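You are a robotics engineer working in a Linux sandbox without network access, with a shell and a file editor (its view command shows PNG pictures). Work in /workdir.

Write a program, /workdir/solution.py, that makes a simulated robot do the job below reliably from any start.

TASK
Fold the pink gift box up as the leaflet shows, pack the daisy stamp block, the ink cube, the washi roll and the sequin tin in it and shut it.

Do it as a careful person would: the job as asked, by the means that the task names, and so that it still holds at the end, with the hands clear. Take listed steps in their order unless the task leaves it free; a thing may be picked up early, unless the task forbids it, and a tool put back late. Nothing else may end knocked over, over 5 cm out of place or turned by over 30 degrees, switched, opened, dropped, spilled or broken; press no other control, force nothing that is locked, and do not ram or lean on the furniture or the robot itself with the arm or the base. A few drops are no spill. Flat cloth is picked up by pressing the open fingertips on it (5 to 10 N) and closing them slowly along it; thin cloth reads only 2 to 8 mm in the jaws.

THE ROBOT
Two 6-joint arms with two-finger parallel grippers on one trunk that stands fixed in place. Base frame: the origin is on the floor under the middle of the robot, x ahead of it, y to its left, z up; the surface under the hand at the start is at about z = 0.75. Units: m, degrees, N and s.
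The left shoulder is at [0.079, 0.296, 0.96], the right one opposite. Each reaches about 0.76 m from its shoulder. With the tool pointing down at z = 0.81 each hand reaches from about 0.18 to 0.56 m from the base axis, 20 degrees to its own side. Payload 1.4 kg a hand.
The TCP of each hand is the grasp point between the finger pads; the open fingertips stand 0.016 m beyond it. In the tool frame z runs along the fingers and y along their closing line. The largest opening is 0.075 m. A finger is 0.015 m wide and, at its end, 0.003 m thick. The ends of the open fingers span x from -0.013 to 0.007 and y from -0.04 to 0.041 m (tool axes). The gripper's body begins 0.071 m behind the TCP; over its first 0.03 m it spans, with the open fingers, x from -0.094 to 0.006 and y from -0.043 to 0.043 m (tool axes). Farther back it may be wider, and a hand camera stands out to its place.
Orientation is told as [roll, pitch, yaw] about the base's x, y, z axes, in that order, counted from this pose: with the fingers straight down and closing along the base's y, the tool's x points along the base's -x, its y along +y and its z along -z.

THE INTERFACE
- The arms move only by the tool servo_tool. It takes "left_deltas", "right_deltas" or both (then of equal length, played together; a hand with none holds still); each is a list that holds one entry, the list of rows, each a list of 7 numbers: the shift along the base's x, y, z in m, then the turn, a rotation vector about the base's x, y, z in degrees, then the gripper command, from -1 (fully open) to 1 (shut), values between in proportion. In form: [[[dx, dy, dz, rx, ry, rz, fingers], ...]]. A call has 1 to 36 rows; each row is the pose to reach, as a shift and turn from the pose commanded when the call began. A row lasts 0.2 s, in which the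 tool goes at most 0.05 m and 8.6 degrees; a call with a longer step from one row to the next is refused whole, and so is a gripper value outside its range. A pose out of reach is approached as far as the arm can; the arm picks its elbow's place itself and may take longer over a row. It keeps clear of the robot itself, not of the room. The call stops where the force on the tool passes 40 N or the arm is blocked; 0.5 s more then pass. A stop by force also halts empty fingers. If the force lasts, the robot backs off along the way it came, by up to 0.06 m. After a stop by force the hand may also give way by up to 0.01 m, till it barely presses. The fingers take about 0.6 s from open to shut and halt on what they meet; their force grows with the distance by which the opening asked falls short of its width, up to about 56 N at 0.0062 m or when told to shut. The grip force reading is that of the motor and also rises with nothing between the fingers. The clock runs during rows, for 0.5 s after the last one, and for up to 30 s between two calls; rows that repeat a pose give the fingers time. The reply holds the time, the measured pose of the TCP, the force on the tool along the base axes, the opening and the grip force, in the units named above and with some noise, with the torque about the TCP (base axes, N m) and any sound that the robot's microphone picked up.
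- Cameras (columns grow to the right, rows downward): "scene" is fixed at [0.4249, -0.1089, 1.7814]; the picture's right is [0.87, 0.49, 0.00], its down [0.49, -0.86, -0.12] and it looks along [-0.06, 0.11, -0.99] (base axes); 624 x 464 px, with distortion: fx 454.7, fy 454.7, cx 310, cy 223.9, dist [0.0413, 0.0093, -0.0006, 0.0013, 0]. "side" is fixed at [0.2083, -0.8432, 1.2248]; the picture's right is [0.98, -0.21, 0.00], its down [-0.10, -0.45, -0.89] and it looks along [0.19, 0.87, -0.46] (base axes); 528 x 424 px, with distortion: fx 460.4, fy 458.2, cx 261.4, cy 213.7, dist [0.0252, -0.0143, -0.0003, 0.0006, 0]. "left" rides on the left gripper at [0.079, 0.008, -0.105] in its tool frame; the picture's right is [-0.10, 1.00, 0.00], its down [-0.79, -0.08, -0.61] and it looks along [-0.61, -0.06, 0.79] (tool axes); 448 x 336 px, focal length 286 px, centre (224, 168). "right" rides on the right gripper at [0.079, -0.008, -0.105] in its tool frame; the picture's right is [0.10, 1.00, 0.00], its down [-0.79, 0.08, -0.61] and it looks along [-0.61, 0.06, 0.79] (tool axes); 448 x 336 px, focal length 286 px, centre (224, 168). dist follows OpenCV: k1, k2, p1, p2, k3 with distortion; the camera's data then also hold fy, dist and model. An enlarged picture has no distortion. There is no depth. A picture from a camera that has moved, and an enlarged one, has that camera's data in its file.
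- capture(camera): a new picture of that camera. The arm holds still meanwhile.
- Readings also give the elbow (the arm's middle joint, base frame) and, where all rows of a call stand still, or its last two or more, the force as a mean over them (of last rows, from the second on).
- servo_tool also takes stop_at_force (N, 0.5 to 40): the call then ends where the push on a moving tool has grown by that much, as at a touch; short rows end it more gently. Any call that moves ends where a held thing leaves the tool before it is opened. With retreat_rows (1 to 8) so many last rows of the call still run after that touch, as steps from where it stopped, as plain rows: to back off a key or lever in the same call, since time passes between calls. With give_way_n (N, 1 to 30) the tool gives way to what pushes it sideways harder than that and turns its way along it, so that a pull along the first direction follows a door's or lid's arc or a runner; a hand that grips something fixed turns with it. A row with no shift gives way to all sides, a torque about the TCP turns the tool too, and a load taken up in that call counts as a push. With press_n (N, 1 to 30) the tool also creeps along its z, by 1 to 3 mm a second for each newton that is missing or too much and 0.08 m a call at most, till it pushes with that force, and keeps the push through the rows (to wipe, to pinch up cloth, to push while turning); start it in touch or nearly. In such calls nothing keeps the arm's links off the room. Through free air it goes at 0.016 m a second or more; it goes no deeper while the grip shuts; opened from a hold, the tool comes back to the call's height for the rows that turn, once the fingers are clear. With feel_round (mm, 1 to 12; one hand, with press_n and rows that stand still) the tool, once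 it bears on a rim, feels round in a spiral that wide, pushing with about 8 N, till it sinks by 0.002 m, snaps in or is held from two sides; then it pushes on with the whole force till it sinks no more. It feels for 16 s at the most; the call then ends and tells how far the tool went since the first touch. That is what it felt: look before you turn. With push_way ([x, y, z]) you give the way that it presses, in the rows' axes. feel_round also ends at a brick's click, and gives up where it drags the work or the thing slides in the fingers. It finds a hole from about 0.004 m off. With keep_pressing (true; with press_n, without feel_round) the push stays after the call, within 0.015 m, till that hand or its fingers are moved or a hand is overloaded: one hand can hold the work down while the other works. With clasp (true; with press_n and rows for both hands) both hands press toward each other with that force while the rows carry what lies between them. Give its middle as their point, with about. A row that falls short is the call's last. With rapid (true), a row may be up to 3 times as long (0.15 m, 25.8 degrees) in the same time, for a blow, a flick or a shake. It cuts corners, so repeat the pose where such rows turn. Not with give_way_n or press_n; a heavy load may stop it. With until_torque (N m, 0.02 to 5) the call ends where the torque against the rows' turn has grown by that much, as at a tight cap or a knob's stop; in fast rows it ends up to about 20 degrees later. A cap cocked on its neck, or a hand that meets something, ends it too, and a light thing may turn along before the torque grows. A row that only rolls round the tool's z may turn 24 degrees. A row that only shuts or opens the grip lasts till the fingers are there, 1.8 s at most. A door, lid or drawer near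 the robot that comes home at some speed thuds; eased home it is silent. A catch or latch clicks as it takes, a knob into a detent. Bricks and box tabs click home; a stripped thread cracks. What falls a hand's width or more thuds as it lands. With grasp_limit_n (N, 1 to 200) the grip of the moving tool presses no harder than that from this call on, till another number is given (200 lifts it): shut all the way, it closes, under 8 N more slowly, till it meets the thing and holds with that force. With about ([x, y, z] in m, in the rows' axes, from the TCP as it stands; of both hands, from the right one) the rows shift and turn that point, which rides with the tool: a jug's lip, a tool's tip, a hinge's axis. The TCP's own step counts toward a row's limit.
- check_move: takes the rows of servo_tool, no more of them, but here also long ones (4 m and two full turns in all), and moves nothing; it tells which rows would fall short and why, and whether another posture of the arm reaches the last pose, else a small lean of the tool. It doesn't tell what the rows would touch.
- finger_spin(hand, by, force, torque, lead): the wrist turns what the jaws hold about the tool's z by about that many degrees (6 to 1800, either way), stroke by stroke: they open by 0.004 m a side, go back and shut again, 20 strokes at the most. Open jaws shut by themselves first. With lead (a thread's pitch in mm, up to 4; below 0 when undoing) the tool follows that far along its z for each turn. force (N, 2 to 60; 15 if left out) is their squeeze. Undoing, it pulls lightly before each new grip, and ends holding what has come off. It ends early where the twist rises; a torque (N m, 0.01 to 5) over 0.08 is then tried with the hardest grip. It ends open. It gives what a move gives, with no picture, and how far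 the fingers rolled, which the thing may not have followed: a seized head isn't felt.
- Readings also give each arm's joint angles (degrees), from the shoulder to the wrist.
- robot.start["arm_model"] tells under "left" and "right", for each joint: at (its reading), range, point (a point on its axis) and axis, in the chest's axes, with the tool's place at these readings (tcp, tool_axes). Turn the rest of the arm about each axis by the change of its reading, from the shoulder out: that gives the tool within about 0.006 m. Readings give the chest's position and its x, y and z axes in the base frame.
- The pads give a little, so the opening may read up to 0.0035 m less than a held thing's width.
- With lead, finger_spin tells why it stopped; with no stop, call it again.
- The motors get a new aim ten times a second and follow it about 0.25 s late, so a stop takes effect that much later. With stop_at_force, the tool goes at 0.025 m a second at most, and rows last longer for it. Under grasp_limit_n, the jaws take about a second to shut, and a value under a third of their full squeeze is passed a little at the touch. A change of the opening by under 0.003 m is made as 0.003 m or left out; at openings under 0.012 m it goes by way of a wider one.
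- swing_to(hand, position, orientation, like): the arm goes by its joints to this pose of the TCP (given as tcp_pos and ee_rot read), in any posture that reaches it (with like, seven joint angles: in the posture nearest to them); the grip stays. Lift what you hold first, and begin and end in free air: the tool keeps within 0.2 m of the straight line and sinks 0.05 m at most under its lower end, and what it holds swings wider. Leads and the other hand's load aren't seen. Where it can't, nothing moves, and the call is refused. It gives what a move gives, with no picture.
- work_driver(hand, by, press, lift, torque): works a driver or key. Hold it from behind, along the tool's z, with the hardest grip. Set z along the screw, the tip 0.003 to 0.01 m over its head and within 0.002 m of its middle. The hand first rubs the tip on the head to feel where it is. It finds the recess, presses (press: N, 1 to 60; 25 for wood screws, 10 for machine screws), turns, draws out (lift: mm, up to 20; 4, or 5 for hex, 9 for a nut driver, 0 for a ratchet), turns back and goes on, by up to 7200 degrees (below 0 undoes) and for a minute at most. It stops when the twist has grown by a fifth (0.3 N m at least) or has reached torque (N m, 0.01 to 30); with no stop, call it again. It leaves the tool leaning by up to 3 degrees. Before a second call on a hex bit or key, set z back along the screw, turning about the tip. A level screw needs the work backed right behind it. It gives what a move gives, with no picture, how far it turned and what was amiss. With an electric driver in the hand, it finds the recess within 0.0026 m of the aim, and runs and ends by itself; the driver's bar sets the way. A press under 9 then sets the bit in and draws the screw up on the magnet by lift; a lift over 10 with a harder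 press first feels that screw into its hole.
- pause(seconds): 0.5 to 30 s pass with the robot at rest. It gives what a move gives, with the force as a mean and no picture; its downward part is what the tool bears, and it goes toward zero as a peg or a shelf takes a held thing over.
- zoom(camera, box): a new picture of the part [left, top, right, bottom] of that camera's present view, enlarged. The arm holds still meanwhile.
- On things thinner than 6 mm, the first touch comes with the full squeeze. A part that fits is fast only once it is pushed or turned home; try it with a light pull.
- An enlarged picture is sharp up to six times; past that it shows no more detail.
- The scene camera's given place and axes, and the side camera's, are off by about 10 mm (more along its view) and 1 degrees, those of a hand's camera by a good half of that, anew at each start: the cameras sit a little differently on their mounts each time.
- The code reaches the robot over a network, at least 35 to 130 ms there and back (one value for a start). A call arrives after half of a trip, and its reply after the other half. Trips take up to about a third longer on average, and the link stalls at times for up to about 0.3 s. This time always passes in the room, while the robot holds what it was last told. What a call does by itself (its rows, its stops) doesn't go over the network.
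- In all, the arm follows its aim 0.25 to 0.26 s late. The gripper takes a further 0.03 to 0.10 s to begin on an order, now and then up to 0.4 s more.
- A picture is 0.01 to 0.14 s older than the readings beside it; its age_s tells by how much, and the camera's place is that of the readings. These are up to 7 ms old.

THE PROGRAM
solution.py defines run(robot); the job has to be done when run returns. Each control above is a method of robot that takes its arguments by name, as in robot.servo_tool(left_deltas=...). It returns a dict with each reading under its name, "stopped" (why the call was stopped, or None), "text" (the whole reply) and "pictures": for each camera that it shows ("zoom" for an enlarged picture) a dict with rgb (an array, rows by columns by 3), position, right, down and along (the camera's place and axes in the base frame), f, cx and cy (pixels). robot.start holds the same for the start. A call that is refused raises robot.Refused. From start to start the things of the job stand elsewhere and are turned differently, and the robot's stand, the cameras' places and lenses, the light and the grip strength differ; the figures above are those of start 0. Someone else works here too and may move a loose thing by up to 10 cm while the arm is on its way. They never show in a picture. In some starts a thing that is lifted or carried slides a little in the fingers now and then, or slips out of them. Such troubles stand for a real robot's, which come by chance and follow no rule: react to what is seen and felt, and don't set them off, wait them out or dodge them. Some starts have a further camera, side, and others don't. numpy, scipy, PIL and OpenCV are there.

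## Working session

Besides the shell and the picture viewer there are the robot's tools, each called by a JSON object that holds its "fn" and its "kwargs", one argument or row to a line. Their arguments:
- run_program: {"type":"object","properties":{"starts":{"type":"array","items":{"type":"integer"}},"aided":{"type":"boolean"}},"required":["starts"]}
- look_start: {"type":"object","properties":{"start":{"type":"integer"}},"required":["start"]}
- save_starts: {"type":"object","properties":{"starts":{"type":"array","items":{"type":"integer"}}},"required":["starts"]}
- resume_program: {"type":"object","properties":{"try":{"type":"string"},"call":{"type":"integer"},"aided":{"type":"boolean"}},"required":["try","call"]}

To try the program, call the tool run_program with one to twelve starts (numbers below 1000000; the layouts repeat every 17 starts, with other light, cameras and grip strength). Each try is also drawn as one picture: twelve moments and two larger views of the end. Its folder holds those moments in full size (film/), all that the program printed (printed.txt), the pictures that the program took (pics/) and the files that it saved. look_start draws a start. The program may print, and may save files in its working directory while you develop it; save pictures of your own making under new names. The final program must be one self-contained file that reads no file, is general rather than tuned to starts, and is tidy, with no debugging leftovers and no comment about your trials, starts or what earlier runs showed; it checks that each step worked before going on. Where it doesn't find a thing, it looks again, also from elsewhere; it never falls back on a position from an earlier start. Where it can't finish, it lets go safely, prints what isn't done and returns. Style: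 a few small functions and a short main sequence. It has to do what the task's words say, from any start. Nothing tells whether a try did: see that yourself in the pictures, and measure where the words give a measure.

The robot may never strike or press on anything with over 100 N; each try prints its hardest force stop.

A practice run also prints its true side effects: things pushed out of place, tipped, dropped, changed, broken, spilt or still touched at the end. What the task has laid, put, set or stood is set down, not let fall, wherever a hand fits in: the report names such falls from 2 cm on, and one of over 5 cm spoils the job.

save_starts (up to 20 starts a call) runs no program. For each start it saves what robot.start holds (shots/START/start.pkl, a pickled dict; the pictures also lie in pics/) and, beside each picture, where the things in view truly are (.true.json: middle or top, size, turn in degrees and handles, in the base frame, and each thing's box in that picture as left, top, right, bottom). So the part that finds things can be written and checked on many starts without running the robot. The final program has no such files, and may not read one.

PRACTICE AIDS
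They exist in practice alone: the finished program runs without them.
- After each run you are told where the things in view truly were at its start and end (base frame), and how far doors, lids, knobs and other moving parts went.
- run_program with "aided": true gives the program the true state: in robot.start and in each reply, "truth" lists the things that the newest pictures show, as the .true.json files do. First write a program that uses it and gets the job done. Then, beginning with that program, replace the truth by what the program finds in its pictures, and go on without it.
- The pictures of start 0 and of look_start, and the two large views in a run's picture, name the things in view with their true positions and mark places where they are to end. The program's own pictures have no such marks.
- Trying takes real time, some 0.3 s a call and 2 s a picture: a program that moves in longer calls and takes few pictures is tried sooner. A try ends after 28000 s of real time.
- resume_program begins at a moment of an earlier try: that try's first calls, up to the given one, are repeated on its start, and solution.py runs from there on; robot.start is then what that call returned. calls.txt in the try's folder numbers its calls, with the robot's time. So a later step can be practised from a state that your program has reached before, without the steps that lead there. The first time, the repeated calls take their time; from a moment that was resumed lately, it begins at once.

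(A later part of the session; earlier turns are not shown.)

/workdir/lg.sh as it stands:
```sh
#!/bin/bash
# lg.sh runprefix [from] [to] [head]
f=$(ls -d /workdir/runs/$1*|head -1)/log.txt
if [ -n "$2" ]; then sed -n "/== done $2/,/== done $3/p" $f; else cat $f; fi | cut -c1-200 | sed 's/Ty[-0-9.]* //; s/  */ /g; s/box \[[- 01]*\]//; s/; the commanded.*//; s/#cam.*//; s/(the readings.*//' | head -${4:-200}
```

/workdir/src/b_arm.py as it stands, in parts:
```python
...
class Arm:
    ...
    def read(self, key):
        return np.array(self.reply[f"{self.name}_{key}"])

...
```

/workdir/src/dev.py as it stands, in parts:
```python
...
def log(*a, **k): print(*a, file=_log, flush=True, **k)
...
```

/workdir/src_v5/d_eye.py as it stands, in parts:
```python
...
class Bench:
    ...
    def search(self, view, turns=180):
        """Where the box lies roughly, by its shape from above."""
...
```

```bash
cd /workdir && cat src/d_eye.py src/dev.py
```

```text
# ---------------------------------------------------------------- seeing

class View:
    """A picture, with the place of its camera and maps for finding the card's edges."""

    def __init__(self, picture, camera):
        self.rgb, self.camera = picture["rgb"], camera
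        self.focal, self.centre = picture["f"], np.array([picture["cx"], picture["cy"]])
        r, g, b = cv2.GaussianBlur(self.rgb.astype(np.float32), (0, 0), 0.7).transpose(2, 0, 1)
        self.tint = 0.65 * r + 0.35 * b - g
        self.pink = self.tint / (g + 20)
        dark = cv2.morphologyEx(np.uint8(r < 62), cv2.MORPH_OPEN, np.ones((7, 7)))
        self.clear = 1 - cv2.dilate(dark, np.ones((9, 9))).astype(np.float32)

    def hide(self, joints):
        """Leave out what an arm with these joints covers."""
        joints = apply(inv(self.camera), joints)
        for link in zip(joints, joints[1:]):
            width = 100 * self.focal / np.mean(link, 0)[2]
            cv2.polylines(self.clear, [np.int32(self.pixels(np.array(link)))], False, 0, int(width))

    def pixels(self, points):
        """Where points given in the camera's frame appear."""
        return points[..., :2] / np.maximum(points[..., 2:], 1) * self.focal + self.centre

    def nearest_edges(self, pixels, normals, reach):
        """How far along each normal the pink ends; very far where it does not."""
        t = np.arange(-reach - 3, reach + 3.1, 0.5)
        line = pixels[:, None] + normals[:, None] * t[:, None]
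        tint, pink, clear = (sample(image, line) for image in (self.tint, self.pink, self.clear))
        drop = 1 - (0.6 * tint[:, 8:-4] + 0.4 * tint[:, 10:-2]) / np.maximum(tint[:, 2:-10], 1)
        slope = tint[:, 4:-8] - tint[:, 8:-4]
        good = (slope >= np.roll(slope, 1, 1)) & (slope > np.roll(slope, -1, 1)) & (slope > 2)
        good &= (pink[:, :-12] > 0.1) & (clear[:, 6:-6] + clear[:, 12:] > 1.99) & (drop > 0.3)
        merit = good * (1 + np.minimum(drop, 0.8) - 0.5 * abs(t[6:-6]) / reach)
        near = merit.argmax(1)[:, None] + np.arange(3, 9)
        weight = np.take_along_axis(np.maximum(-np.diff(tint), 1e-6), near, 1)
        return np.where(good.any(1), (weight * t[near]).sum(1) / weight.sum(1) + 0.25, 1e4)


def sample(image, pixels):
    return cv2.remap(image, np.float32(pixels - 0.5), None, cv2.INTER_LINEAR)


def on_rim(poses, offset=0):
    """The rim points on the faces that the camera sees; poses and points are in its frame."""
    facing = -np.sign((poses[:, :3, 2] * poses[:, :3, 3]).sum(1))
    points = RIM + offset + HALF_CARD * facing[RIM_PANEL, None] * Z
    return np.einsum("nij,nj->ni", poses[RIM_PANEL, :3, :3], points) + poses[RIM_PANEL, :3, 3]


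def card_depth(poses, points):
    """At what fraction of the way to each point the line of sight first meets card."""
    depth = np.full(len(points), np.inf)
    for back, panel in zip(inv(poses), PANELS.values()):
        rays = points @ back[:3, :3].T
        t = (np.sign(back[2, 3]) * HALF_CARD - back[2, 3]) / (rays[:, 2] + 1e-9)
        met = (t > 0) & inside(panel[3], back[:3, 3] + rays * t[:, None])
        depth[met] = np.minimum(depth, t)[met]
    return depth


def measure_edges(view, poses, reach):
    """The rim points that should show as an edge: number, pixel, normal, offset of the edge seen."""
    points, outer = on_rim(poses), on_rim(poses, 4 * RIM_NORMAL)
    pixels = view.pixels(points)
    normals = (view.pixels(on_rim(poses, np.cross(Z, RIM_NORMAL))) - pixels) @ [[0, -1], [1, 0]]
    normals /= norm(normals, axis=1)[:, None] + 1e-9
    width = ((view.pixels(outer) - pixels) * normals).sum(1)
    normals *= np.sign(width)[:, None]
    cut_shows = RIM_CUT & (((outer - points) * points).sum(1) < -norm(points, axis=1))
    shown = (card_depth(poses, points) > 1 - 2 / norm(points, axis=1)) & (points[:, 2] > 30)
    shown &= (cut_shows | np.isinf(card_depth(poses, outer))) & (abs(width) > 0.5)
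    shown = np.flatnonzero(shown & (sample(view.clear, pixels[None])[0] > 0.99))
    offsets = view.nearest_edges(pixels[shown], normals[shown], reach) if len(shown) else np.zeros(0)
    return shown, pixels[shown], normals[shown], offsets


def fit_edges(views, model, spread, x, reaches):
    """Fit x so that model(x), the panel poses in each view's frame, lies on the edges seen.

    Returns x and a score: the edges met less half of those missed.
    """
    for reach in reaches:
        now, moved = model(x), [model(x + 0.01 * e) for e in np.eye(len(x))]
        J, offsets = [], []
        for k, view in enumerate(views):
            shown, pixels, normals, offset = measure_edges(view, now[k], reach)
            J.append([((view.pixels(on_rim(m[k])[shown]) - pixels) * normals).sum(1) * 100 for m in moved])
            offsets.append(offset)
        J, offsets, step = np.hstack(J).T, np.hstack(offsets), 0 * x
        for sharpness in range(2, 8):
            weight = (2 / reach / (1 + ((offsets - J @ step) * sharpness / reach) ** 2)) ** 2
            known = J.T @ (J * weight[:, None]) + np.diag(spread ** -2.0)
            step = np.linalg.solve(known, J.T @ (weight * offsets) - x / spread ** 2)
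        x = x + step
    met = abs(offsets - J @ step) < 1.5
    return x, met.sum() - 0.5 * (~met).sum()


CELL = 4
GRID = np.stack(np.meshgrid(np.arange(0, 900, CELL), np.arange(-800, 600, CELL), [0], indexing="ij"), -1)[:, :, 0]


def from_above(view, image, height, grid=GRID):
    return sample(image, view.pixels(apply(inv(view.camera), grid + height * Z)))


# How far the scene camera, then each view from a hand, may be shifted and turned.
CAMERA_SPREAD = [1, 1, 0.1, 0.01, 0.01, 0.01] + [1.5, 1.5, 1.5, 0.4, 0.4, 0.4] * 2
# Creases that move together, and how they may stand.
STATES = {"front": [("front", "top", "inner"), (0, 0, 0), (0, 16, 0), (25, 16, 0), (50, 16, 0),
                    (52, 55, 10), (52, 55, 55), (90, 82, 97)],
          "lid": [("lid", "back", "flap"), (94, 88, 86), (86, 89, 90), (75, 89, 80),
                  *((lid, back, 70) for lid in (0, 20, 40, 60) for back in (35, 60, 85))]}


class Bench:
    """The robot's arms and cameras, and what is known of the box."""

    def __init__(self, robot):
        self.robot, self.left, self.right = robot, Arm(robot, "left"), Arm(robot, "right")
        self.left.other, self.right.other = self.right, self.left
        self.scene, self.scene_fix = robot.start["pictures"]["scene"], np.eye(4)
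        self.place, self.angles = np.eye(4), dict.fromkeys(PANELS, 0.0)

    def scene_view(self, points=None):
        """An undistorted picture from the scene camera, enlarged to the given points."""
        size = np.array(self.scene["rgb"].shape[1::-1])
        corners = np.array([0 * size, size])
        if points is not None:
            whole = View(self.scene, self.scene_fix @ stated_pose(self.scene))
            pixels = whole.pixels(apply(inv(whole.camera), points))
            corners = np.clip([pixels.min(0) - 25, pixels.max(0) + 25], [[0], [40]], [size - 40, size])
        picture = self.robot.zoom(camera="scene", box=corners.astype(int).ravel().tolist())["pictures"]["zoom"]
        view = View(picture, self.scene_fix @ stated_pose(picture))
        for arm in self.left, self.right:
            view.hide(arm.chain(arm.q)[1][1:4])
        return view

    def hand_view(self, arm):
        picture = self.robot.capture(camera=arm.name)["pictures"][arm.name]
        posture = arm.solve(stated_pose(picture) @ inv(arm.stated_mount), arm.q, False)[0], arm.way
        view = View(picture, arm.true_camera(*posture, arm.errors))
        view.posture = posture
        return view

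    def crease(self, name):
        """A frame on a panel's crease: x points into the parent panel, z out of its inner face."""
        parent, out, distance, _ = PANELS[name]
        T = panel_poses(self.place, self.angles)[list(PANELS).index(parent)]
        return T @ pose(distance * out, np.c_[-out, np.cross(out, Z), Z])

    def middle(self, name):
        return on_rim(panel_poses(self.place, self.angles))[RIM_PANEL == list(PANELS).index(name)].mean(0)

    def search(self, view, turns=180):
        """Where the box lies roughly, by its shape from above."""
        seen = np.float32(from_above(view, view.pink, 3) > 0.15) - 0.5 * from_above(view, view.clear, 3)
        slant = (self.place - view.camera)[:2, 3] / view.camera[2, 3]
        matches = []
        for yaw in yaw_of(self.place) + np.arange(-turns, turns, 4):
            shape = np.zeros((181, 181), np.float32)
            for T, panel in zip(panel_poses(pose(R=turn(Z, yaw)), self.angles), PANELS.values()):
                corners = panel[3] @ T[:3, :2].T + T[:3, 3]
                cv2.fillPoly(shape, [np.int32((corners[:, :2] + corners[:, 2:] * slant)[:, ::-1] / CELL + 90.5)], 1)
            overlap = cv2.filter2D(seen, -1, shape, borderType=cv2.BORDER_CONSTANT)
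            matches.append((overlap.max(), yaw, overlap.argmax()))
        _, yaw, cell = max(matches)
        return pose(GRID.reshape(-1, 3)[cell], turn(Z, yaw))

    def guesses(self, name):
        """How a crease, and those that move with it, may stand."""
        if name in STATES:
            return [dict(zip(STATES[name][0], state)) for state in STATES[name][1:]]
        parent = PANELS[name][0]
        return [{name: angle, **({parent: self.angles[parent]} if "ear" in name else {})} for angle in range(0, 106, 10)]

    def fit(self, views, place, guess):
        """The score, place and crease angles of the box that fits the views best, near a guess."""
        angles = {**self.angles, **guess}
        names = [name for name in PANELS if name in guess or "ear" in name or angles[name] > 5]
        spread = np.r_[20, 20, 8, [12 if name in guess else 3 for name in names], CAMERA_SPREAD[:6 * len(views)]]

        def box(x):
            changed = {name: angles[name] + change for name, change in zip(names, x[3:])}
            return place @ pose((x[0], x[1], 0), turn(Z, x[2])), {**angles, **changed}

        def model(x):
            poses, errors = panel_poses(*box(x)), x[3 + len(names):].reshape(-1, 6)
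            return [inv(view.camera @ nudge(error)) @ poses for view, error in zip(views, errors)]

        x, score = fit_edges(views, model, spread, 0 * spread, (30, 20, 12, 7, 4, 3))
        place, angles = box(x)
        self.last_x = {**getattr(self, 'last_x', {}), score: x[9 + len(names):]}  #dev
        return score, place, {name: angles[name] for name in guess}

    def look(self, name=None, *hand_views):
        """Measure where the box lies and how far a crease is folded, from above and from the hands."""
        views = [self.scene_view(on_rim(panel_poses(self.place, self.angles))), *hand_views]
        keep('look', views=[(cv2.imencode('.jpg', v.rgb, [1, 97])[1].ravel(), v.focal, v.centre, v.camera) for v in views], place=self.place, angles=dict(self.angles), name=name, truth=self.robot.truth, to_mine=getattr(self, 'to_mine', None), joints=[a.chain(a.q)[1] for a in (self.left, self.right)])  #dev
        self.last_x = {}  #dev
        found = self.search(views[0], 32)
        places = [self.place, found] if norm(between(self.place, found)) > 20 else [self.place]
        if len(places) > 1: log('  elsewhere?', between(self.place, found))  #dev
        fits = [self.fit(views, place, guess) for place in places for guess in (self.guesses(name) if name else [{}])]
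        score, place, angles = max(fits, key=lambda fit: fit[0])
        if score < 20:
            log('  look#%d low' % _kept[0], score)  #dev
            raise Stuck("the box is not seen as it should be")
        self.place = place
        self.angles.update(angles)
        report(self, list(angles), score, self.last_x[score])  #dev
        return views[0]

    def let_go(self):
        """Take both hands off the work. A hand that is held up on its way tries once more."""
        for move in Arm.ease, Arm.park, Arm.park:
            for arm in self.left, self.right:
                with suppress(Stuck):
                    move(arm)


def find_blank(bench):
    """Find the flat blank exactly, and true the scene camera up on it."""
    view = bench.scene_view(apply(bench.place, RIM))

    def place(x):
        return bench.place @ pose((x[0], x[1], 0), turn(Z, x[2]))

    x, score = fit_edges([view], lambda x: [inv(view.camera @ nudge(x[3:])) @ panel_poses(place(x), bench.angles)],
                         np.r_[50, 50, 20, 10, 10, 20, 1, 1, 0.5], np.zeros(9), (20, 12, 7, 4, 3, 3))
    log('blank', place(x)[:2, 3], x, score)  #dev
    if score < 150:
        raise Stuck("the flat box was not found")
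    bench.place, bench.scene_fix = place(x), view.camera @ nudge(x[3:]) @ inv(view.camera) @ bench.scene_fix


def true_mount(views, mount):
    """Where the camera sits on the hand, from where it sees the corners of the open fingertips."""
    corners = np.array([[6.4, -38.7, 15], [6.4, 38.7, 15]])
    red = np.float32(np.percentile([view.rgb[..., 0] for view in views], 60, axis=0))
    window = np.stack(np.meshgrid(np.arange(-35, 35, 0.25), np.arange(-45, 45, 0.25)), -1)

    def expected(x):
        return views[0].pixels(apply(inv(pose(x[:3], turn(Z, x[3])) @ mount), corners))

    seen = []
    for pixel in expected(np.zeros(4)):
        patch = sample(red, pixel + window)
        parts = cv2.connectedComponents(np.uint8(patch < (patch[-1].min() + np.median(patch[:40])) / 2))[1]
        finger = parts == parts[-1, patch[-1].argmin()]
        top = finger.any(1).argmax()
        seen.append(pixel + [window[top, finger[top + 6], 0].mean(), window[top, 0, 1]])
    x = least_squares(lambda x: (expected(x) - seen).ravel(), np.zeros(4)).x
    log('mount', x)  #dev
    return pose(x[:3], turn(Z, x[3])) @ mount


def calibrate(bench, arm, viewpoints):
    """Learn from views of the flat blank how far the arm's readings are off."""
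    place, flat, views = bench.place, panel_poses(bench.place, bench.angles), []
    for at, R in viewpoints:
        arm.travel(np.eye(4), at, R, 75, height=90)
        views.append(bench.hand_view(arm))
    arm.park()
    bench.look()
    if norm(between(place, bench.place)) > 2.5:
        raise Stuck("the box was moved")
    arm.mount = true_mount(views, arm.mount)

    def refit(errors, count, reaches):
        def model(x):
            return [inv(arm.true_camera(*view.posture, x)) @ flat for view in views[:count]]
        errors, score = fit_edges(views[:count], model, ERROR_SPREAD, errors, reaches)
        return score, tuple(errors)

    wrist_errors = [np.r_[0, 0, 0, a, b, np.zeros(19)] for a in (-5, 0, 5) for b in (-4, 0, 4)]
    score, errors = max(refit(errors, 2, (40, 30, 20, 12, 7, 4)) for errors in wrist_errors)
    for count in range(3, len(views) + 1):
        score, errors = refit(np.array(errors), count, (25, 12, 6, 3))
        log(score, end=' ')  #dev
    log('cal', arm.name, np.array(errors))  #dev
    if score < 70 * len(views):
        raise Stuck(f"the {arm.name} hand could not be trued up")
    arm.errors = np.array(errors)


# Log ratios red/green and green/blue, counted from those of the table.
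COLOURS = {"table": (0, 0), "board": (0.14, 0.26), "card": (0.36, -0.08), "card in shade": (0.6, 0.05),
           "daisy stamp block": (0.28, 0.32), "sequin tin": (0.07, 0.5),
           "ink cube": (-0.36, -0.42), "washi roll": (-0.33, 0.4)}
# Width of each thing, and how far down from its top it keeps its colour.
THINGS = {"daisy stamp block": (45, 14), "ink cube": (34, 9), "washi roll": (46, 19), "sequin tin": (42, 0)}
SQUARE = "daisy stamp block", "ink cube"
BOARD, HEIGHT = 9, 19  # how high the board and the things are


def colour_mask(view, name):
    logs = np.log(cv2.GaussianBlur(np.float32(view.rgb), (0, 0), 0.8) + 8)
    ratios = logs[..., :2] - logs[..., 1:]

    def commonest(colour):
        lit = ratios[view.clear > 0]
        for spread in (0.12, 0.08, 0.06, 0.04, 0.04):
            colour = np.median([colour, *lit[norm(lit - colour, axis=1) < spread][::20]], axis=0)
        return colour

    ratios -= commonest((0.05, 0.09))
    ratios *= np.clip(norm(COLOURS["board"]) / norm(commonest(COLOURS["board"])), 0.8, 1.3)
    nearest = np.argmin([norm(ratios - colour, axis=2) for colour in COLOURS.values()], 0)
    return np.float32(nearest == list(COLOURS).index(name))


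def find_thing(bench, view, name):
    """The pose of a thing's foot, or None where it is not seen whole."""
    width, depth = THINGS[name]
    mask = colour_mask(view, name)
    cell = cv2.blur(from_above(view, mask, BOARD + HEIGHT), (width // CELL,) * 2).argmax()
    patch = (GRID[:121, :121] - GRID[60, 60]) / CELL + GRID.reshape(-1, 3)[cell]
    patch[..., 2] = BOARD if inside(cv2.convexHull(bench.board)[:, 0], patch[60])[60] else HALF_CARD
    foot = np.ones(patch.shape[:2], np.uint8)
    for height in (HEIGHT, HEIGHT - depth):
        seen = cv2.blur(from_above(view, mask, height, patch), (3, 3)) > 0.5
        seen = cv2.morphologyEx(np.uint8(seen), cv2.MORPH_CLOSE, np.ones((9, 9)))
        outlines = cv2.findContours(seen, cv2.RETR_EXTERNAL, cv2.CHAIN_APPROX_NONE)[0]
        if not outlines:
            return None
        foot *= cv2.fillConvexPoly(0 * seen, cv2.convexHull(max(outlines, key=len)), 1)
    if not 0.45 < foot.sum() / width ** 2 < 1.35:
        return None
    points = patch[foot > 0]
    return pose(points.mean(0), turn(Z, cv2.minAreaRect(np.float32(points[:, :2]))[2]))


def find_room(bench):
    """Find the table's near edge and the board. Away from the robot, the table is free as far as the blank lies."""
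    view, (x, y) = bench.scene_view(), bench.place[:2, 3]
    shade = np.log(from_above(view, np.float32(view.rgb[..., 1]), 0) + 10)[:, abs(GRID[0, :, 1] - y) < 350]
    steps, places = np.median(abs(shade[2:] - shade[:-2]), axis=1), GRID[1:-1, 0, 0]
    steps *= (x - 300 < places) & (places < x - 155)
    bench.edge = places[steps > 0.5 * steps.max()].max()
    bench.far = apply(bench.place, RIM)[:, 0].max()
    wood = np.uint8(cv2.blur(from_above(view, colour_mask(view, "board"), 8), (3, 3)) > 0.4)
    near = (GRID[..., 0] > bench.edge) & (norm(GRID - apply(bench.place, 300 * Y), axis=2) < 400)
    _, parts, stats, _ = cv2.connectedComponentsWithStats(wood * near)
    if len(stats) < 2:
        raise Stuck("the board with the things was not found")
    bench.board = GRID[parts == 1 + stats[1:, cv2.CC_STAT_AREA].argmax()][:, :2]
    log('room', bench.edge, round(bench.far), len(bench.board), bench.board.mean(0), bench.board[bench.board[:, 1].argmin()])  #dev
import pickle, time, base64, zlib, traceback
_log = open('log.txt', 'w'); _rows = open('rows.txt', 'w'); _t0 = time.time(); _kept = [0]; _B = []
np.set_printoptions(linewidth=220, suppress=True, precision=1)
def log(*a, **k): print(*a, file=_log, flush=True, **k)
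def keep(kind, **data):
    _kept[0] += 1
    if KEEP: pickle.dump(data, open('%s_%03d.pkl' % (kind, _kept[0]), 'wb'))
def remarks(r):
    extra = [l for l in r['text'].split('\n') if not l.startswith(('time', 'left_', 'right_', 'chest', 'stops so far', 'left joints', 'right joints'))]
    if extra: log('TEXT', extra)
def short(n): return ''.join(w[0] for w in n.split()) if ' ' in n else n
def true_angles(robot):
    out = {}
    for t in robot.truth:
        if 'now' in t:
            n = t['name'].replace('pink gift box ', '').replace('right', 'near').replace('left', 'far').replace('lid ', '').replace(' wall', '').replace('wall ', '')
            out[n] = t['now']
    return out
def true_box(b):
    t = [t for t in b.robot.truth if t['name'] == 'pink gift box']
    if not t: return None
    T = pose(world(t[0]['centre']) - 1.5 * Z, turn(Z, t[0]['yaw'] - 180))
    if not hasattr(b, 'to_mine'): b.to_mine = b.place @ inv(T)
    d = between(np.eye(4), inv(b.place) @ b.to_mine @ T)
    return np.r_[d[[0, 1, 2, 5]], t[0]['tilt']].round().astype(int)
def cheat(b):
    b.robot.capture(camera='scene')
    b.angles.update({k: v for k, v in true_angles(b.robot).items() if k in b.angles})
    t = [t for t in b.robot.truth if t['name'] == 'pink gift box']
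    b.place = b.to_mine @ pose(world(t[0]['centre']) * [1, 1, 0], turn(Z, t[0]['yaw'] - 180)); b.place[2, 3] = 0
    log('cheat', b.place[:2, 3], rotvec(b.place[:3, :3])[2].round(), ' '.join('%s:%.0f' % (short(k), v) for k, v in b.angles.items() if abs(v) > 1))
def report(b, names, score, x):
    ta = true_angles(b.robot); off = true_box(b)
    log('  look#%d' % _kept[0], b.place[:2, 3].round(), round(rotvec(b.place[:3, :3])[2], 1), 'sc', int(score), 'off', off, ' '.join('%s %.0f(%s)' % (short(n), b.angles[n], ta.get(n, '?')) for n in names), '#cam', x.round(1) if len(x) and (abs(x) / CAMERA_SPREAD[6:6 + len(x)]).max() > 1.5 else '')
    if off is not None:
        if norm(off[:2]) > 6 or abs(off[3]) > 3: log('WRONG place')
        for n in names:
            if abs(ta.get(n, b.angles[n]) - b.angles[n]) > (3 if b.angles[n] > 60 or ta.get(n, 0) > 60 else 7): log('WRONG', n)
def show(b, arm, tag='', half=0, cam='side', at=None):
    b = _B[0]; p = arm.at(); F = arm.frame[:3, :3].T
    if half and PICS:
        c = b.robot.cams.get(cam) or b.robot.cams['scene']; cam = cam if cam in b.robot.cams else 'scene'
        d = apply(inv(stated_pose(c)), apply(arm.frame, p + 10 * Z if at is None else at)); x, y = d[:2] / d[2] * c['f'] + [c['cx'], c['cy']]; w = half / d[2] * c['f']; H, W = c['shape']
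        try: b.robot.zoom(camera=cam, box=[int(max(0, x - w)), int(max(0, y - w * H / W)), int(min(W, x + w)), int(min(H, y + w * H / W))]); _kept[0] += 1; cv2.imwrite('s_%03d.png' % _kept[0], cv2.putText(b.robot.last['pictures']['zoom']['rgb'][..., ::-1].copy(), str(tag), (5, 35), 0, 1.2, (0, 255, 255), 2))
        except b.robot.Refused as e: log(e)
    log(tag, arm.name[0], p.round().astype(int), 'e', (p - arm.aim()[:3, 3]).round().astype(int), 'F', (F @ arm.read('ft_force')).round().astype(int), 'Ty%.1f' % (F @ arm.read('torque'))[1], 'o%.0f/%.0f' % (arm.opening(), arm.read('grasp_force')),
        'box', true_box(b), ' '.join('%s:%.0f' % (short(k), v) for k, v in sorted(true_angles(b.robot).items()) if abs(v - b.robot.shown.get(k, 0)) > 0.9))
    b.robot.shown.update({k: v for k, v in true_angles(b.robot).items() if abs(v - b.robot.shown.get(k, 0)) > 0.9})
class Spy:
    def __init__(s, robot):
        s.r = robot; s.start = robot.start; s.Refused = robot.Refused; s.n = 0; s.truth = robot.start.get('truth', []); s.shown = {}
        s.cams = {k: {**{a: b for a, b in v.items() if a != 'rgb'}, 'shape': v['rgb'].shape[:2]} for k, v in robot.start.get('pictures', {}).items()}
    def __getattr__(s, k):
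        def f(**a):
            s.n += 1; prev = s.__dict__.get('last', {}); s.last = getattr(s.r, k)(**a)
            if k == 'servo_tool':
                h = 'left' if 'left_deltas' in a else 'right'
                print(s.n, h, s.last['time'], s.last['stopped'], '\n', np.array(a[h + '_deltas'][0]) * [1e3, 1e3, 1e3, 1, 1, 1, 1], '\n', *[s.last[h + '_' + x] for x in ('tcp_pos', 'ee_rot', 'joint angles', 'ft_force')], file=_rows, flush=True)
            pass; s.truth = s.last.get('truth') or s.truth; s.time = s.last.get('time', s.__dict__.get('time', 0)); return s.last
        return f
def save(b, i):
    arm = lambda a: {**a.__dict__, 'robot': None, 'other': None, 'reply': {k: v for k, v in a.reply.items() if k.startswith(('left', 'right'))}}
    d = {**b.__dict__, 'robot': (b.robot.n, b.robot.cams), 'left': arm(b.left), 'right': arm(b.right), 'scene': {**b.scene, 'rgb': 0 * b.scene['rgb']}}
    open('ck_%d.txt' % i, 'w').write('%d\n' % b.robot.n + base64.b64encode(zlib.compress(pickle.dumps(d))).decode())
def run(robot):
    robot = Spy(robot)
    if STATE:
        d = pickle.loads(zlib.decompress(base64.b64decode(STATE))); b = Bench.__new__(Bench); b.__dict__.update(d); robot.n, robot.cams = d['robot']; b.robot = robot
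        for h in ('left', 'right'): a = Arm.__new__(Arm); a.__dict__.update(d[h]); a.robot = robot; a.low[2] = 38; setattr(b, h, a); a.__dict__.setdefault('at_rest', [(a.command, 1 - a.gap / 37.5)]); a.__dict__.setdefault('squeeze', 25)
        b.left.other, b.right.other = b.right, b.left; b.left.reply = b.right.reply = robot.start if 'left_tcp_pos' in robot.start else b.left.reply
    else: b = Bench(robot)
    _B[:] = [b]
    for i, step in list(enumerate(STEPS.values()))[FIRST:LAST + 1]:
        name = step.__name__
        try: step(b)
        except Exception as e: log('FAILED', name, repr(e), re.sub(r'[ ~^]{6,}', ' ', traceback.format_exc())[-500:] if not isinstance(e, Stuck) else ''); b.let_go(); break
        save(b, i + 1); log('== done', i, name, 'call', robot.n, 'sim', round(robot.time), 'real', round(time.time() - _t0))
```

```bash
cd /workdir && for s in 27 35 37 43 45; do echo "--- $s"; ./lg.sh 108_start$s 2 3 200 | sed -n '/^(213/,/MISHAP/p' | head -14; done; echo; echo OK; for s in 34 36 39; do echo "--- $s"; ./lg.sh 108_start$s 2 3 200 | sed -n '/^(213/,/look/p' | head -14; done
```

```text
--- 27
(213, [-2, -2, 0]) l [-31 53 19] e [-11 -2 -17] F [ 0 3 -1] o35/3  ffe:90 fs:90 inner:46 nfe:90 ns:90 top:97
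TEXT ['stopped in row 3 (left hand): the held thing left the tool
TEXT ['stopped in row 12 (left hand): the held thing left the tool
upright l [-30 87 9] e [-10 -1 -15] F [-2 2 2] o28/2  inner:59
squeezed l [-27 88 10] e [ -7 0 -14] F [ 3 -3 2] o9/36  fs:88 inner:109 ns:88 top:71
gripped l [-21 87 31] e [-1 -1 1] F [ 0 -1 2] o10/12  ffe:91 inner:108 nfe:91 top:69
TEXT ['stopped in row 12 (left hand): the force on the tool passed its limit at 48 N 
MISHAP the front wall did not lock | the left arm was held up ['click_tabs', 'go', 'play']
--- 35
(213, [1, -6, -12]) l [-22 51 21] e [ -2 -4 -15] F [-1 4 7] o35/2  ffe:93 fs:90 front:91 inner:46 nfe:92 ns:90 top:97
TEXT ['stopped in row 3 (left hand): the held thing left the tool
upright l [-22 84 6] e [ -2 -4 -18] F [-3 1 0] o31/3  ffe:90 inner:55 nfe:90
squeezed l [-20 86 8] e [ 0 -2 -16] F [ 5 -4 0] o9/34  fs:88 inner:109 ns:88 top:71
gripped l [-22 86 31] e [-2 -2 1] F [ 2 -2 2] o10/10  top:69
TEXT ['heard: click, click', 'stopped in row 12 (left hand): the force on the tool passed its limit at 42 N 
MISHAP the front wall did not lock | the left arm was held up ['click_tabs', 'go', 'play']
--- 37
(213, [0, -6, -12]) l [-15 50 56] e [ 5 -5 19] F [-4 10 18] o36/7  ffe:119 fs:82 inner:14 nfe:121 top:66
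upright l [-13 79 57] e [ 7 -9 33] F [-5 5 12] o32/0  front:93 inner:13 top:69
low l [-14 79 55] e [ 6 -9 47] F [-5 6 25] o31/0  ffe:120 fs:84 inner:14 ns:84
low l [-14 79 50] e [ 6 -9 42] F [-7 8 32] o31/0  inner:15
TEXT ['stopped in row 2 (left hand): the force on the tool passed its limit at 41 N 
MISHAP the front wall did not lock | the left arm was held up ['click_tabs', 'go', 'play']
(213, [2, -4, -8]) l [-20 54 27] e [ 0 -1 -10] F [-3 4 6] o34/2  ffe:92 fs:90 inner:38 nfe:91 ns:90 top:97
upright l [-16 85 19] e [ 4 -3 -5] F [-2 4 2] o30/3  ffe:90 inner:51 nfe:90
low l [-18 84 8] e [ 2 -4 0] F [ 1 0 15] o30/1  inner:57
squeezed l [-16 87 8] e [ 4 -1 0] F [ 3 -4 3] o9/30  fs:88 inner:109 ns:88 top:71
gripped l [-15 87 41] e [ 5 -1 11] F [ 3 -2 4] o10/13  inner:104 top:70
drawn l [-15 86 23] e [ 5 -2 13] F [-2 1 28] o11/22  ffe:91 nfe:91
squeezed l [-15 86 28] e [ 5 -2 18] F [-1 1 11] o9/31  ffe:90 inner:110 nfe:90
gripped l [-16 87 34] e [ 4 -1 4] F [ 2 -2 3] o9/24  inner:109 top:69
--- 43
(213, [-1, -2, -6]) l [-28 51 27] e [-8 -4 -9] F [0 2 3] o35/2  ffe:92 fs:91 inner:38 nfe:92 ns:90 top:98
TEXT ['stopped in row 5 (left hand): the held thing left the tool
upright l [-28 85 14] e [ -8 -3 -10] F [-3 3 4] o29/2  ffe:90 inner:54 nfe:90
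low l [-27 84 4] e [-7 -4 -4] F [ 0 0 18] o29/2  inner:58
squeezed l [-25 84 5] e [-5 -4 -3] F [ 0 -1 5] o16/24  fs:88 inner:99 ns:89 top:72
gripped l [-19 86 34] e [ 1 -2 4] F [ 2 -2 4] o9/17  inner:109 top:69
drawn l [-23 83 23] e [-3 -5 13] F [-5 2 32] o9/32  inner:103 top:78
TEXT ['heard: click, click']
squeezed l [-21 85 29] e [-1 -3 19] F [-3 1 16] o9/32  inner:101 top:80
TEXT ['stopped in row 2 (left hand): the force on the tool passed its limit at 72 N 
MISHAP the front wall did not lock | the left arm was held up ['click_tabs', 'go', 'play']
--- 45
(213, [1, -6, -12]) l [-17 54 57] e [ 3 -1 21] F [-5 12 20] o35/0  ffe:117 fs:84 inner:13 nfe:120 top:70
upright l [-17 85 58] e [ 3 -3 34] F [-5 6 12] o32/0  front:92
low l [-17 85 56] e [ 3 -3 48] F [-6 6 28] o31/0  inner:14 ns:85 top:72
TEXT ['stopped in row 2 (left hand): the arm was blocked (hand on something outside)
TEXT ['stopped in row 2 (left hand): the force on the tool passed its limit at 42 N 
MISHAP the front wall did not lock | the left arm was held up ['click_tabs', 'go', 'play']

OK
--- 34
(213, [-2, -3, -5]) l [-24 52 34] e [-4 -3 -3] F [0 3 4] o36/2  ffe:92 fs:90 inner:27 nfe:92 ns:90 top:98
upright l [-24 86 21] e [-4 -2 -3] F [-3 3 3] o29/4  ffe:90 inner:48 nfe:90
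low l [-25 86 5] e [-5 -2 -3] F [ 1 0 15] o29/0  inner:57
squeezed l [-23 86 6] e [-3 -2 -2] F [0 0 3] o13/25  fs:88 inner:105 nfe:90 ns:89 top:70
gripped l [-16 88 36] e [4 0 6] F [ 2 -2 2] o9/20  ffe:90 inner:111
TEXT ['heard: click, click']
drawn l [-17 88 29] e [ 3 0 19] F [-3 1 31] o9/22  inner:100 top:80
 look#21 [ 382. -216.] -11.5 sc 470 off [-2 0 1 -1 0] front 89(?) top 82(?) inner 97(?) 
--- 36
(213, [0, -3, -6]) l [-21 53 28] e [-1 -2 -8] F [0 3 3] o34/3  ffe:91 fs:90 front:90 inner:40 nfe:90 ns:90 top:96
upright l [-21 87 17] e [-1 -1 -7] F [-2 3 2] o30/2  ffe:90 inner:52
low l [-22 86 5] e [-2 -2 -3] F [ 0 0 13] o30/2  inner:57
squeezed l [-21 86 5] e [-1 -2 -2] F [ 1 -1 3] o13/23  fs:88 inner:105 ns:89 top:70
gripped l [-15 88 40] e [ 5 0 10] F [ 3 -2 4] o10/16  inner:103
drawn l [-16 87 30] e [ 4 -1 20] F [-3 3 31] o11/18  
squeezed l [-15 87 33] e [ 5 -1 23] F [-3 2 15] o10/32  ffe:91 front:90 inner:106 top:69
gripped l [-18 87 28] e [ 2 -1 -2] F [ 3 -2 0] o11/23  
drawn l [-19 88 21] e [ 1 0 11] F [-2 2 29] o9/29  ffe:90 inner:107 top:73
squeezed l [-18 87 25] e [ 2 -1 15] F [-2 1 12] o9/33  
gripped l [-17 89 42] e [ 3 1 12] F [ 1 -2 4] o10/7  front:89 inner:102 top:71
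drawn l [-18 86 22] e [ 2 -2 12] F [-2 2 30] o11/18  ffe:91 front:90 inner:104 top:69
squeezed l [-16 88 26] e [ 4 0 16] F [-2 1 12] o9/33  ffe:90 inner:111
gripped l [-18 89 28] e [ 2 1 -2] F [ 3 -3 0] o9/28  
--- 39
(213, [-1, -2, -4]) l [-33 53 23] e [-13 -2 -14] F [-2 3 2] o35/3  ffe:91 fs:91 inner:43 nfe:91 ns:91 top:98
upright l [-32 89 12] e [-12 1 -12] F [-4 3 1] o28/2  ffe:90 inner:55
low l [-30 87 4] e [-10 -1 -4] F [-1 1 15] o30/1  inner:58
squeezed l [-29 89 6] e [-9 1 -2] F [ 1 -3 2] o9/33  fs:88 inner:109 nfe:90 ns:88 top:72
TEXT ['heard: click, click']
gripped l [-19 89 35] e [1 1 5] F [ 1 -3 0] o9/29  front:90 inner:100 top:81
drawn l [-21 86 28] e [-1 -2 18] F [-1 0 31] o9/29  
 look#24 [ 365. -215.] -11.1 sc 396 off [0 0 1 1 0] front 89(?) top 82(?) inner 97(?) 
```

```bash
cd /workdir && for s in 37 45; do echo "--- $s"; ./lg.sh 108_start$s 2 3 22 | cut -c1-170; done; echo --- 43;  ./lg.sh 108_start43 2 3 200 | sed -n '/72 N/,$p' | cut -c1-170
```

```text
--- 37
== done 2 fold_ears call 293 sim 685 real 592
clamp 0 r [ 17 -28 1] e [ 2 -2 4] F [ 1 2 25] o69/10 box [0 2 1 0 0] 
begun r [ 17 -26 2] e [2 0 5] F [ 0 0 22] o69/14 box [0 2 1 0 0] inner:4 top:4
roll r [ 8 -28 2] e [-7 -2 5] F [-2 -1 26] o54/2 box [0 2 1 0 0] inner:15 top:44
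TEXT ['stopped in row 1 (right hand): the held thing left the tool
 look#20 [ 421. -237.] -9.9 sc 443 off [0 0 1 1 0] top 16(17.6) 
hold r [-26 -36 5] e [-4 3 1] F [ 1 -1 30] o3/0  fbe:85 fs:70 top:18
under l [-22 181 -2] e [-2 16 -9] F [-5 6 2] o0/31  inner:-1
0 l [-17 160 23] e [ 3 -1 8] F [-2 3 -1] o0/31  front:8 inner:9 top:37
45 l [-23 126 64] e [-3 -3 3] F [-1 2 -2] o0/31  front:48 inner:7 top:34
90 l [-18 73 77] e [ 2 -3 6] F [-2 3 4] o50/0  ffe:92 front:86 nfe:89 ns:84 top:32
(149, [-1, -3, -4]) l [-19 60 66] e [ 1 1 -4] F [-1 4 5] o53/1  ffe:107 fs:73 front:92 inner:10 nfe:107 top:46
(181, [-2, -3, -5]) l [-18 53 57] e [2 1 5] F [-1 7 7] o47/0  ffe:117 fs:80 front:94 nfe:131 ns:83 top:62
(213, [0, -6, -12]) l [-15 50 56] e [ 5 -5 19] F [-4 10 18] o36/7  ffe:119 fs:82 inner:14 nfe:121 top:66
upright l [-13 79 57] e [ 7 -9 33] F [-5 5 12] o32/0  front:93 inner:13 top:69
low l [-14 79 55] e [ 6 -9 47] F [-5 6 25] o31/0  ffe:120 fs:84 inner:14 ns:84
low l [-14 79 50] e [ 6 -9 42] F [-7 8 32] o31/0  inner:15
TEXT ['stopped in row 2 (left hand): the force on the tool passed its limit at 41 N 
MISHAP the front wall did not lock | the left arm was held up ['click_tabs', 'go', 'play']
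 look#21 [ 423. -237.] -9.8 sc 214 off [0 0 1 0 0] front 55(?) top 58(?) inner 12(?) 
hold r [-24 -36 5] e [-4 3 0] F [ 0 -2 30] o3/0  ffe:86 front:54 inner:3 nfe:86 ns:85 top:40
again l [-17 91 35] e [ 3 3 -2] F [-1 4 1] o37/1  ffe:95 fs:82 front:91 nfe:94 top:44
--- 45
== done 2 fold_ears call 282 sim 658 real 565
clamp 0 r [ 15 -26 -1] e [ 2 -2 4] F [-1 2 26] o68/14 box [0 2 1 1 0] 
begun r [ 15 -23 0] e [1 1 5] F [-1 0 23] o68/14 box [0 2 1 1 0] inner:4 top:5
roll r [ 6 -24 0] e [-8 0 5] F [-8 -1 19] o52/2  inner:14 top:43
 look#21 [ 393. -250.] -11.4 sc 397 off [0 0 1 1 0] top 17(17.4) 
hold r [-23 -38 5] e [-2 2 0] F [-1 0 29] o4/0  fs:70 top:17
under l [-18 177 3] e [ 2 12 -5] F [-4 6 5] o0/4  inner:1
0 l [-16 165 20] e [4 3 5] F [-1 5 -1] o0/5  front:4 inner:8 top:32
45 l [-20 127 63] e [ 0 -2 2] F [ 1 4 -2] o0/5  front:43 top:34
90 l [-18 75 75] e [ 2 -1 5] F [-1 3 3] o50/0  ffe:93 front:86 inner:7 nfe:89 ns:85 top:30
(149, [-1, -3, -5]) l [-17 61 69] e [ 3 2 -1] F [-1 5 6] o53/1  ffe:106 fs:73 front:92 inner:11 nfe:107 top:45
(181, [-1, -5, -7]) l [-17 55 59] e [3 3 7] F [-1 9 10] o47/0  ffe:116 fs:82 front:93 nfe:128 ns:83 top:66
(213, [1, -6, -12]) l [-17 54 57] e [ 3 -1 21] F [-5 12 20] o35/0  ffe:117 fs:84 inner:13 nfe:120 top:70
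upright l [-17 85 58] e [ 3 -3 34] F [-5 6 12] o32/0  front:92
low l [-17 85 56] e [ 3 -3 48] F [-6 6 28] o31/0  inner:14 ns:85 top:72
TEXT ['stopped in row 2 (left hand): the arm was blocked (hand on something outside)
TEXT ['stopped in row 2 (left hand): the force on the tool passed its limit at 42 N 
MISHAP the front wall did not lock | the left arm was held up ['click_tabs', 'go', 'play']
 look#22 low -4.5
FAILED fold_front Stuck('the box is not seen as it should be') 
--- 43
TEXT ['stopped in row 2 (left hand): the force on the tool passed its limit at 72 N 
MISHAP the front wall did not lock | the left arm was held up ['click_tabs', 'go', 'play']
 look#21 [ 378. -216.] -11.1 sc 261 off [0 0 1 0 0] front 91(?) top 82(?) inner 97(?) 
== done 3 fold_front call 334 sim 749 real 665
```

```bash
cd /workdir && ./lg.sh 108_start43 5 6 200 | cut -c1-170 | grep -v "^way" | head -60
```

```text
== done 5 raise_back call 499 sim 1112 real 989
 look#32 [ 377. -159.] -0.3 sc 252 off [0 0 0 0 0] 
cargo 0 [99 99] [-99 -99]
goal 374 -150 0
daisy stamp block [491. 190.7 11. ] [492. 187.7 9. ] [(array([489.7, 192.3, 18.5]), 0)]
took [-6. 1. -2.] l [492 187 11] e [ 0 -1 0] F [0 0 3] o45/12  flap:68 lid:-0
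down l [-41 -34 5] e [-3 4 0] F [0 2 4] o45/13  
 look#33 [ 376. -159.] -0.3 sc 252 off [1 0 0 0 0] 
 look#34 [ 377. -159.] -0.3 sc 254 off [0 0 0 0 0] 
cargo 1872 [-60 -52] [-20 -12]
goal 374 -150 0
ink cube [489. 111.3 11. ] [489.9 107.9 9. ] [(array([488.7, 112.3, 18.5]), 0)]
took [-12. -0. -2.] l [489 106 10] e [-1 -2 -1] F [-1 0 4] o34/14  
down l [ 39 -32 6] e [-3 2 1] F [-1 2 5] o34/14  
 look#35 [ 376. -160.] -0.3 sc 232 off [0 0 0 0 0] 
 look#36 [ 376. -160.] -0.3 sc 243 off [0 0 0 0 0] 
cargo 2928 [-60 -52] [60 -8]
goal 374 -150 0
 elsewhere? [-86.5 106. 0. 0. 0. 28. ]
 look#37 low -106.0
MISHAP the box could not be slid into reach | the box is not seen as it should be ['look']
 elsewhere? [-40. 0. 0. 0. 0. 24.]
 look#38 low -0.5
NOTE the box is not seen as it should be
goal 374 -150 0
 elsewhere? [-2.5 54. 0. 0. 0. 0. ]
 look#39 [372. -96.] -0.3 sc 139 off [-3 2 0 0 0] 
 look#40 [ 374. -147.] 0.3 sc 88 off [-3 2 0 -1 0] 
washi roll [420.4 188.5 11. ] [423.6 184.3 9. ] [(array([420.7, 188.5, 18.5]), 0)]
took [-2. 1. -2.] l [424 184 12] e [0 0 1] F [0 1 5] o45/9 box [-3 2 0 -1 0] fs:89 lid:-2
down l [-40 23 5] e [-2 3 0] F [-1 1 6] o45/10 box [-3 2 0 -1 0] 
 look#41 [ 374. -150.] 1.1 sc 51 off [-1 4 0 -1 0] 
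 look#42 [ 374. -150.] 0.9 sc 51 off [-1 5 0 -1 0] 
cargo 4496 [-64 -56] [52 52]
goal 374 -150 0
sequin tin [435. 109.2 11. ] [435.5 106.5 9. ] [(array([434.7, 109.6, 17.5]), 0)]
took [-1. 1. -2.] l [436 106 11] e [ 0 -1 0] F [0 0 4] o46/12 box [-1 5 0 -1 0] 
down l [39 27 5] e [-3 3 0] F [-1 0 4] o46/13 box [-1 5 0 -1 0] 
 look#43 [ 376. -149.] 0.4 sc 47 off [-2 4 0 -1 0] 
== done 6 pack_things call 595 sim 1320 real 1149
```

```bash
cd /workdir && cat > fr.py <<'E'
import sys,glob,re
for d in sorted(sum((glob.glob(f'/workdir/runs/{p}_*') for p in sys.argv[1:]),[])):
    st={}; out=[]; on=False
    try: L=open(d+'/log.txt').read().splitlines()
    except: continue
    for l in L:
        for k,v in re.findall(r' (\w+):(-?\d+)',l): st[k]=int(v)
        if l.startswith('== done 2'): on=True
        if on:
            for tag in ('under','90 l','(149','(181','(213'):
                if l.startswith(tag):
                    p=re.search(r'l \[([-\d ]+)\]',l)[1].split()
                    out.append(('s%d/%d e%d/%d'%(st.get('fs',0),st.get('ns',0),st.get('ffe',0),st.get('nfe',0)))+('' if tag=='under' else ' f%d t%d (%s,%s)'%(st.get('front',0),st.get('top',0),p[1],p[2])))
            if l.startswith('(213'): break
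    if out: print(d[14:].replace('_start',':'),' | '.join(out))
E
python3 - 104 105 106 108 < fr.py
```

```text
106:17 s85/86 e83/88 | s84/86 e89/89 f88 t31 (70,82) | s84/86 e95/93 f91 t49 (55,71) | s86/86 e98/98 f91 t72 (50,56) | s90/90 e92/92 f91 t98 (52,24)
106:18 s85/83 e86/87 | s85/83 e89/89 f87 t33 (69,83) | s85/83 e100/98 f91 t54 (58,68) | s85/85 e100/99 f91 t64 (49,56) | s90/90 e90/90 f88 t96 (52,21)
106:19 s84/84 e86/87 | s84/84 e89/89 f87 t33 (70,81) | s84/84 e96/95 f91 t49 (58,71) | s84/85 e98/98 f91 t64 (50,55) | s90/90 e90/90 f88 t96 (55,22)
106:20 s87/86 e79/86 | s84/86 e86/87 f71 t22 (74,86) | s84/86 e92/92 f91 t22 (50,90) | s82/84 e111/126 f93 t34 (44,79) | s70/70 e149/151 f105 t36 (33,68)
106:21 s85/86 e84/83 | s84/84 e88/88 f82 t43 (70,80) | s84/84 e96/96 f91 t53 (57,69) | s84/85 e98/98 f91 t64 (50,55) | s90/90 e90/90 f89 t97 (55,24)
106:22 s85/87 e82/86 | s83/86 e90/90 f89 t29 (70,81) | s83/86 e96/92 f91 t50 (56,73) | s88/88 e98/96 f91 t81 (48,54) | s91/91 e90/90 f91 t99 (52,29)
106:25 s84/86 e81/87 | s82/86 e90/89 f88 t30 (69,81) | s82/86 e96/93 f91 t47 (57,72) | s87/86 e99/97 f91 t75 (50,56) | s90/90 e92/92 f91 t98 (53,26)
106:27 s90/89 e85/85 | s89/87 e89/89 f84 t37 (68,85) | s89/87 e90/90 f90 t56 (57,68) | s89/90 e90/90 f90 t92 (49,49) | s90/90 e90/90 f90 t98 (52,35)
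106:31 s84/86 e82/84 | s82/84 e89/89 f85 t39 (66,84) | s82/84 e98/98 f91 t53 (55,73) | s85/84 e98/98 f91 t59 (49,59) | s89/89 e90/90 f88 t88 (52,25)
106:32 s84/85 e83/87 | s82/85 e91/90 f89 t34 (68,80) | s82/85 e97/94 f91 t53 (57,70) | s86/85 e99/98 f91 t71 (52,57) | s90/90 e90/90 f90 t97 (53,22)
106:37 s83/88 e84/87 | s83/88 e90/89 f88 t31 (69,80) | s83/88 e96/91 f91 t46 (58,69) | s87/88 e98/93 f91 t75 (52,52) | s83/89 e84/87 | s85/89 e104/90 f90 t73 (46,91) | s90/89 e105/90 f90 t88 (40,80) | s91/89 e105/90 f90 t92 (42,64)
106:42 s84/87 e84/87 | s83/87 e88/89 f84 t14 (69,83) | s83/87 e91/89 f90 t18 (53,73) | s83/87 e91/90 f90 t22 (50,52) | s83/87 e90/90 f90 t20 (54,31)
108:27 s86/86 e86/85 | s86/85 e91/92 f91 t30 (73,74) | s86/85 e96/95 f91 t53 (63,67) | s86/86 e100/99 f91 t69 (47,57) | s90/90 e90/90 f91 t97 (53,19)
108:34 s85/86 e87/87 | s85/86 e89/89 f88 t33 (72,76) | s85/86 e94/92 f91 t52 (60,69) | s88/88 e97/96 f91 t81 (51,53) | s90/90 e92/92 f91 t98 (52,34)
108:35 s84/86 e84/87 | s83/86 e92/91 f90 t27 (75,72) | s83/86 e102/108 f92 t54 (64,64) | s83/85 e104/110 f92 t65 (50,58) | s90/90 e93/92 f91 t97 (51,21)
108:36 s86/87 e84/86 | s84/87 e91/90 f90 t31 (74,74) | s84/87 e95/97 f91 t53 (62,66) | s86/87 e98/98 f91 t72 (52,55) | s90/90 e91/90 f90 t96 (53,28)
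108:37 s70/86 e86/86 | s70/84 e92/89 f86 t32 (73,77) | s73/84 e107/107 f92 t46 (60,66) | s80/83 e117/131 f94 t62 (53,57) | s82/83 e119/121 f94 t66 (50,56)
108:38 s87/86 e87/-7 | s87/74 e87/-16 f70 t53 (76,76) | s87/73 e87/-16 f72 t81 (60,63) | s90/70 e90/-16 f74 t93 (52,51) | s91/68 e92/-16 f81 t65 (54,38)
108:39 s84/86 e88/86 | s84/86 e88/89 f87 t33 (72,79) | s84/86 e95/93 f91 t50 (57,71) | s88/88 e98/97 f91 t79 (51,55) | s91/91 e91/91 f91 t98 (53,23)
108:40 s86/88 e86/87 | s86/87 e89/90 f89 t31 (73,77) | s86/87 e94/92 f91 t52 (61,69) | s88/88 e97/96 f91 t82 (49,53) | s90/90 e91/91 f91 t97 (53,30)
108:41 s86/86 e85/87 | s85/86 e91/91 f91 t28 (75,74) | s85/86 e99/99 f91 t58 (63,65) | s85/86 e99/99 f91 t69 (49,57) | s90/90 e90/90 f91 t97 (53,20)
108:42 s86/87 e87/87 | s86/87 e91/90 f90 t28 (74,72) | s86/87 e93/93 f90 t54 (63,64) | s86/87 e97/96 f90 t74 (50,54) | s90/90 e90/90 f90 t98 (54,25)
108:43 s86/86 e85/84 | s86/85 e89/89 f85 t37 (74,75) | s86/85 e93/94 f91 t50 (60,70) | s86/87 e98/98 f91 t76 (54,55) | s91/90 e92/92 f91 t98 (51,27)
108:45 s70/86 e77/84 | s70/85 e93/89 f86 t30 (75,75) | s73/85 e106/107 f92 t45 (61,69) | s82/83 e116/128 f93 t66 (55,59) | s84/83 e117/120 f93 t70 (54,57)
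```

```bash
cd /workdir && for s in 37 45; do echo "--- $s"; ./lg.sh 108_start$s 0 2 200 | grep -E "fs[: ]|goal|== done|^ear|WRONG" | tail -22| cut -c1-150; done
```

```text
--- 37
goal 473 -260 -11
goal 473 -260 -11
goal 473 -260 -11
 look#12 [ 477. -264.] -12.2 sc 410 off [-1 0 1 0 0] fs 83(82.0) 
== done 1 fold_sides call 209 sim 428 real 361
goal 418 -235 -11
ear [ 15. 17. -79.] r [-129 -132 16] e [ 0 -1 0] F [-1 0 0] o12/0  nbe:-4
goal 418 -235 -11
ear [ 16. 16. -89.] r [ 128 -133 18] e [ 2 -1 2] F [0 0 0] o12/0  
swept r [ 72 -54 15] e [ 1 1 -1] F [ 3 -2 -1] o28/1  fbe:145 fs:86
eased r [ 32 -55 16] e [3 1 0] F [ 3 0 -2] o71/0  fbe:86 fs:84
left r [ 34 -80 75] e [ 0 -1 -1] F [ 0 0 -1] o75/0  fs:83
 look#16 [ 422. -239.] -10.2 sc 223 off [ 0 -1 1 0 0] fbe 87(86.5) fs 84(?) 
goal 418 -235 -11
ear [-14. 18. 74.] l [-130 130 16] e [ 0 -1 0] F [-1 0 -2] o12/0  
WRONG near front ear
WRONG near side
goal 418 -235 -11
ear [-38. -9. 76.] l [145 132 16] e [0 1 0] F [-6 2 2] o12/0  
swept l [72 50 19] e [ 1 -6 3] F [-5 3 1] o40/0  ffe:143 fs:66
 look#19 [ 421. -238.] -9.7 sc 289 off [ 0 -1 0 0 0] ffe 86(85.6) fs 68(66.5) 
== done 2 fold_ears call 293 sim 685 real 592
--- 45
goal 409 -255 -11
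clamp 0 r [ 25 -29 2] e [ 5 -1 3] F [-1 0 24] o70/15  fs:83
goal 409 -255 -11
goal 409 -255 -11
goal 409 -255 -11
 look#12 [ 406. -259.] -11.0 sc 303 off [-1 0 1 0 0] fs 83(82.5) 
== done 1 fold_sides call 198 sim 402 real 340
goal 400 -250 -11
ear [ 13. 18. -69.] r [-130 -132 16] e [1 0 0] F [ 0 0 -2] o12/0  nbe:-10
goal 400 -250 -11
ear [ 16. 16. -89.] r [ 127 -131 14] e [ 0 0 -2] F [-2 1 1] o13/0  
swept r [ 70 -55 13] e [-1 0 -3] F [3 0 0] o31/0  fbe:141 fs:85
left r [ 34 -79 74] e [-1 0 -3] F [0 0 0] o75/0  fs:83
 look#16 [ 401. -252.] -11.5 sc 292 off [-1 0 1 0 0] fbe 86(85.4) fs 83(?) 
goal 389 -245 -11
ear [-14. 18. 74.] l [-130 131 15] e [ 0 -1 -1] F [0 0 0] o12/0  
goal 389 -245 -11
ear [-35. -6. 77.] l [137 131 11] e [-5 -1 -5] F [-2 1 0] o12/0  
swept l [75 57 19] e [3 1 3] F [-4 3 1] o47/20  ffe:129 fs:59
eased l [29 59 10] e [ 0 3 -6] F [ 3 -2 -1] o75/0  ffe:77 fs:67
 look#20 [ 394. -247.] -11.4 sc 373 off [-1 -1 1 1 0] ffe 77(76.8) fs 68(66.8) 
== done 2 fold_ears call 282 sim 658 real 565
```

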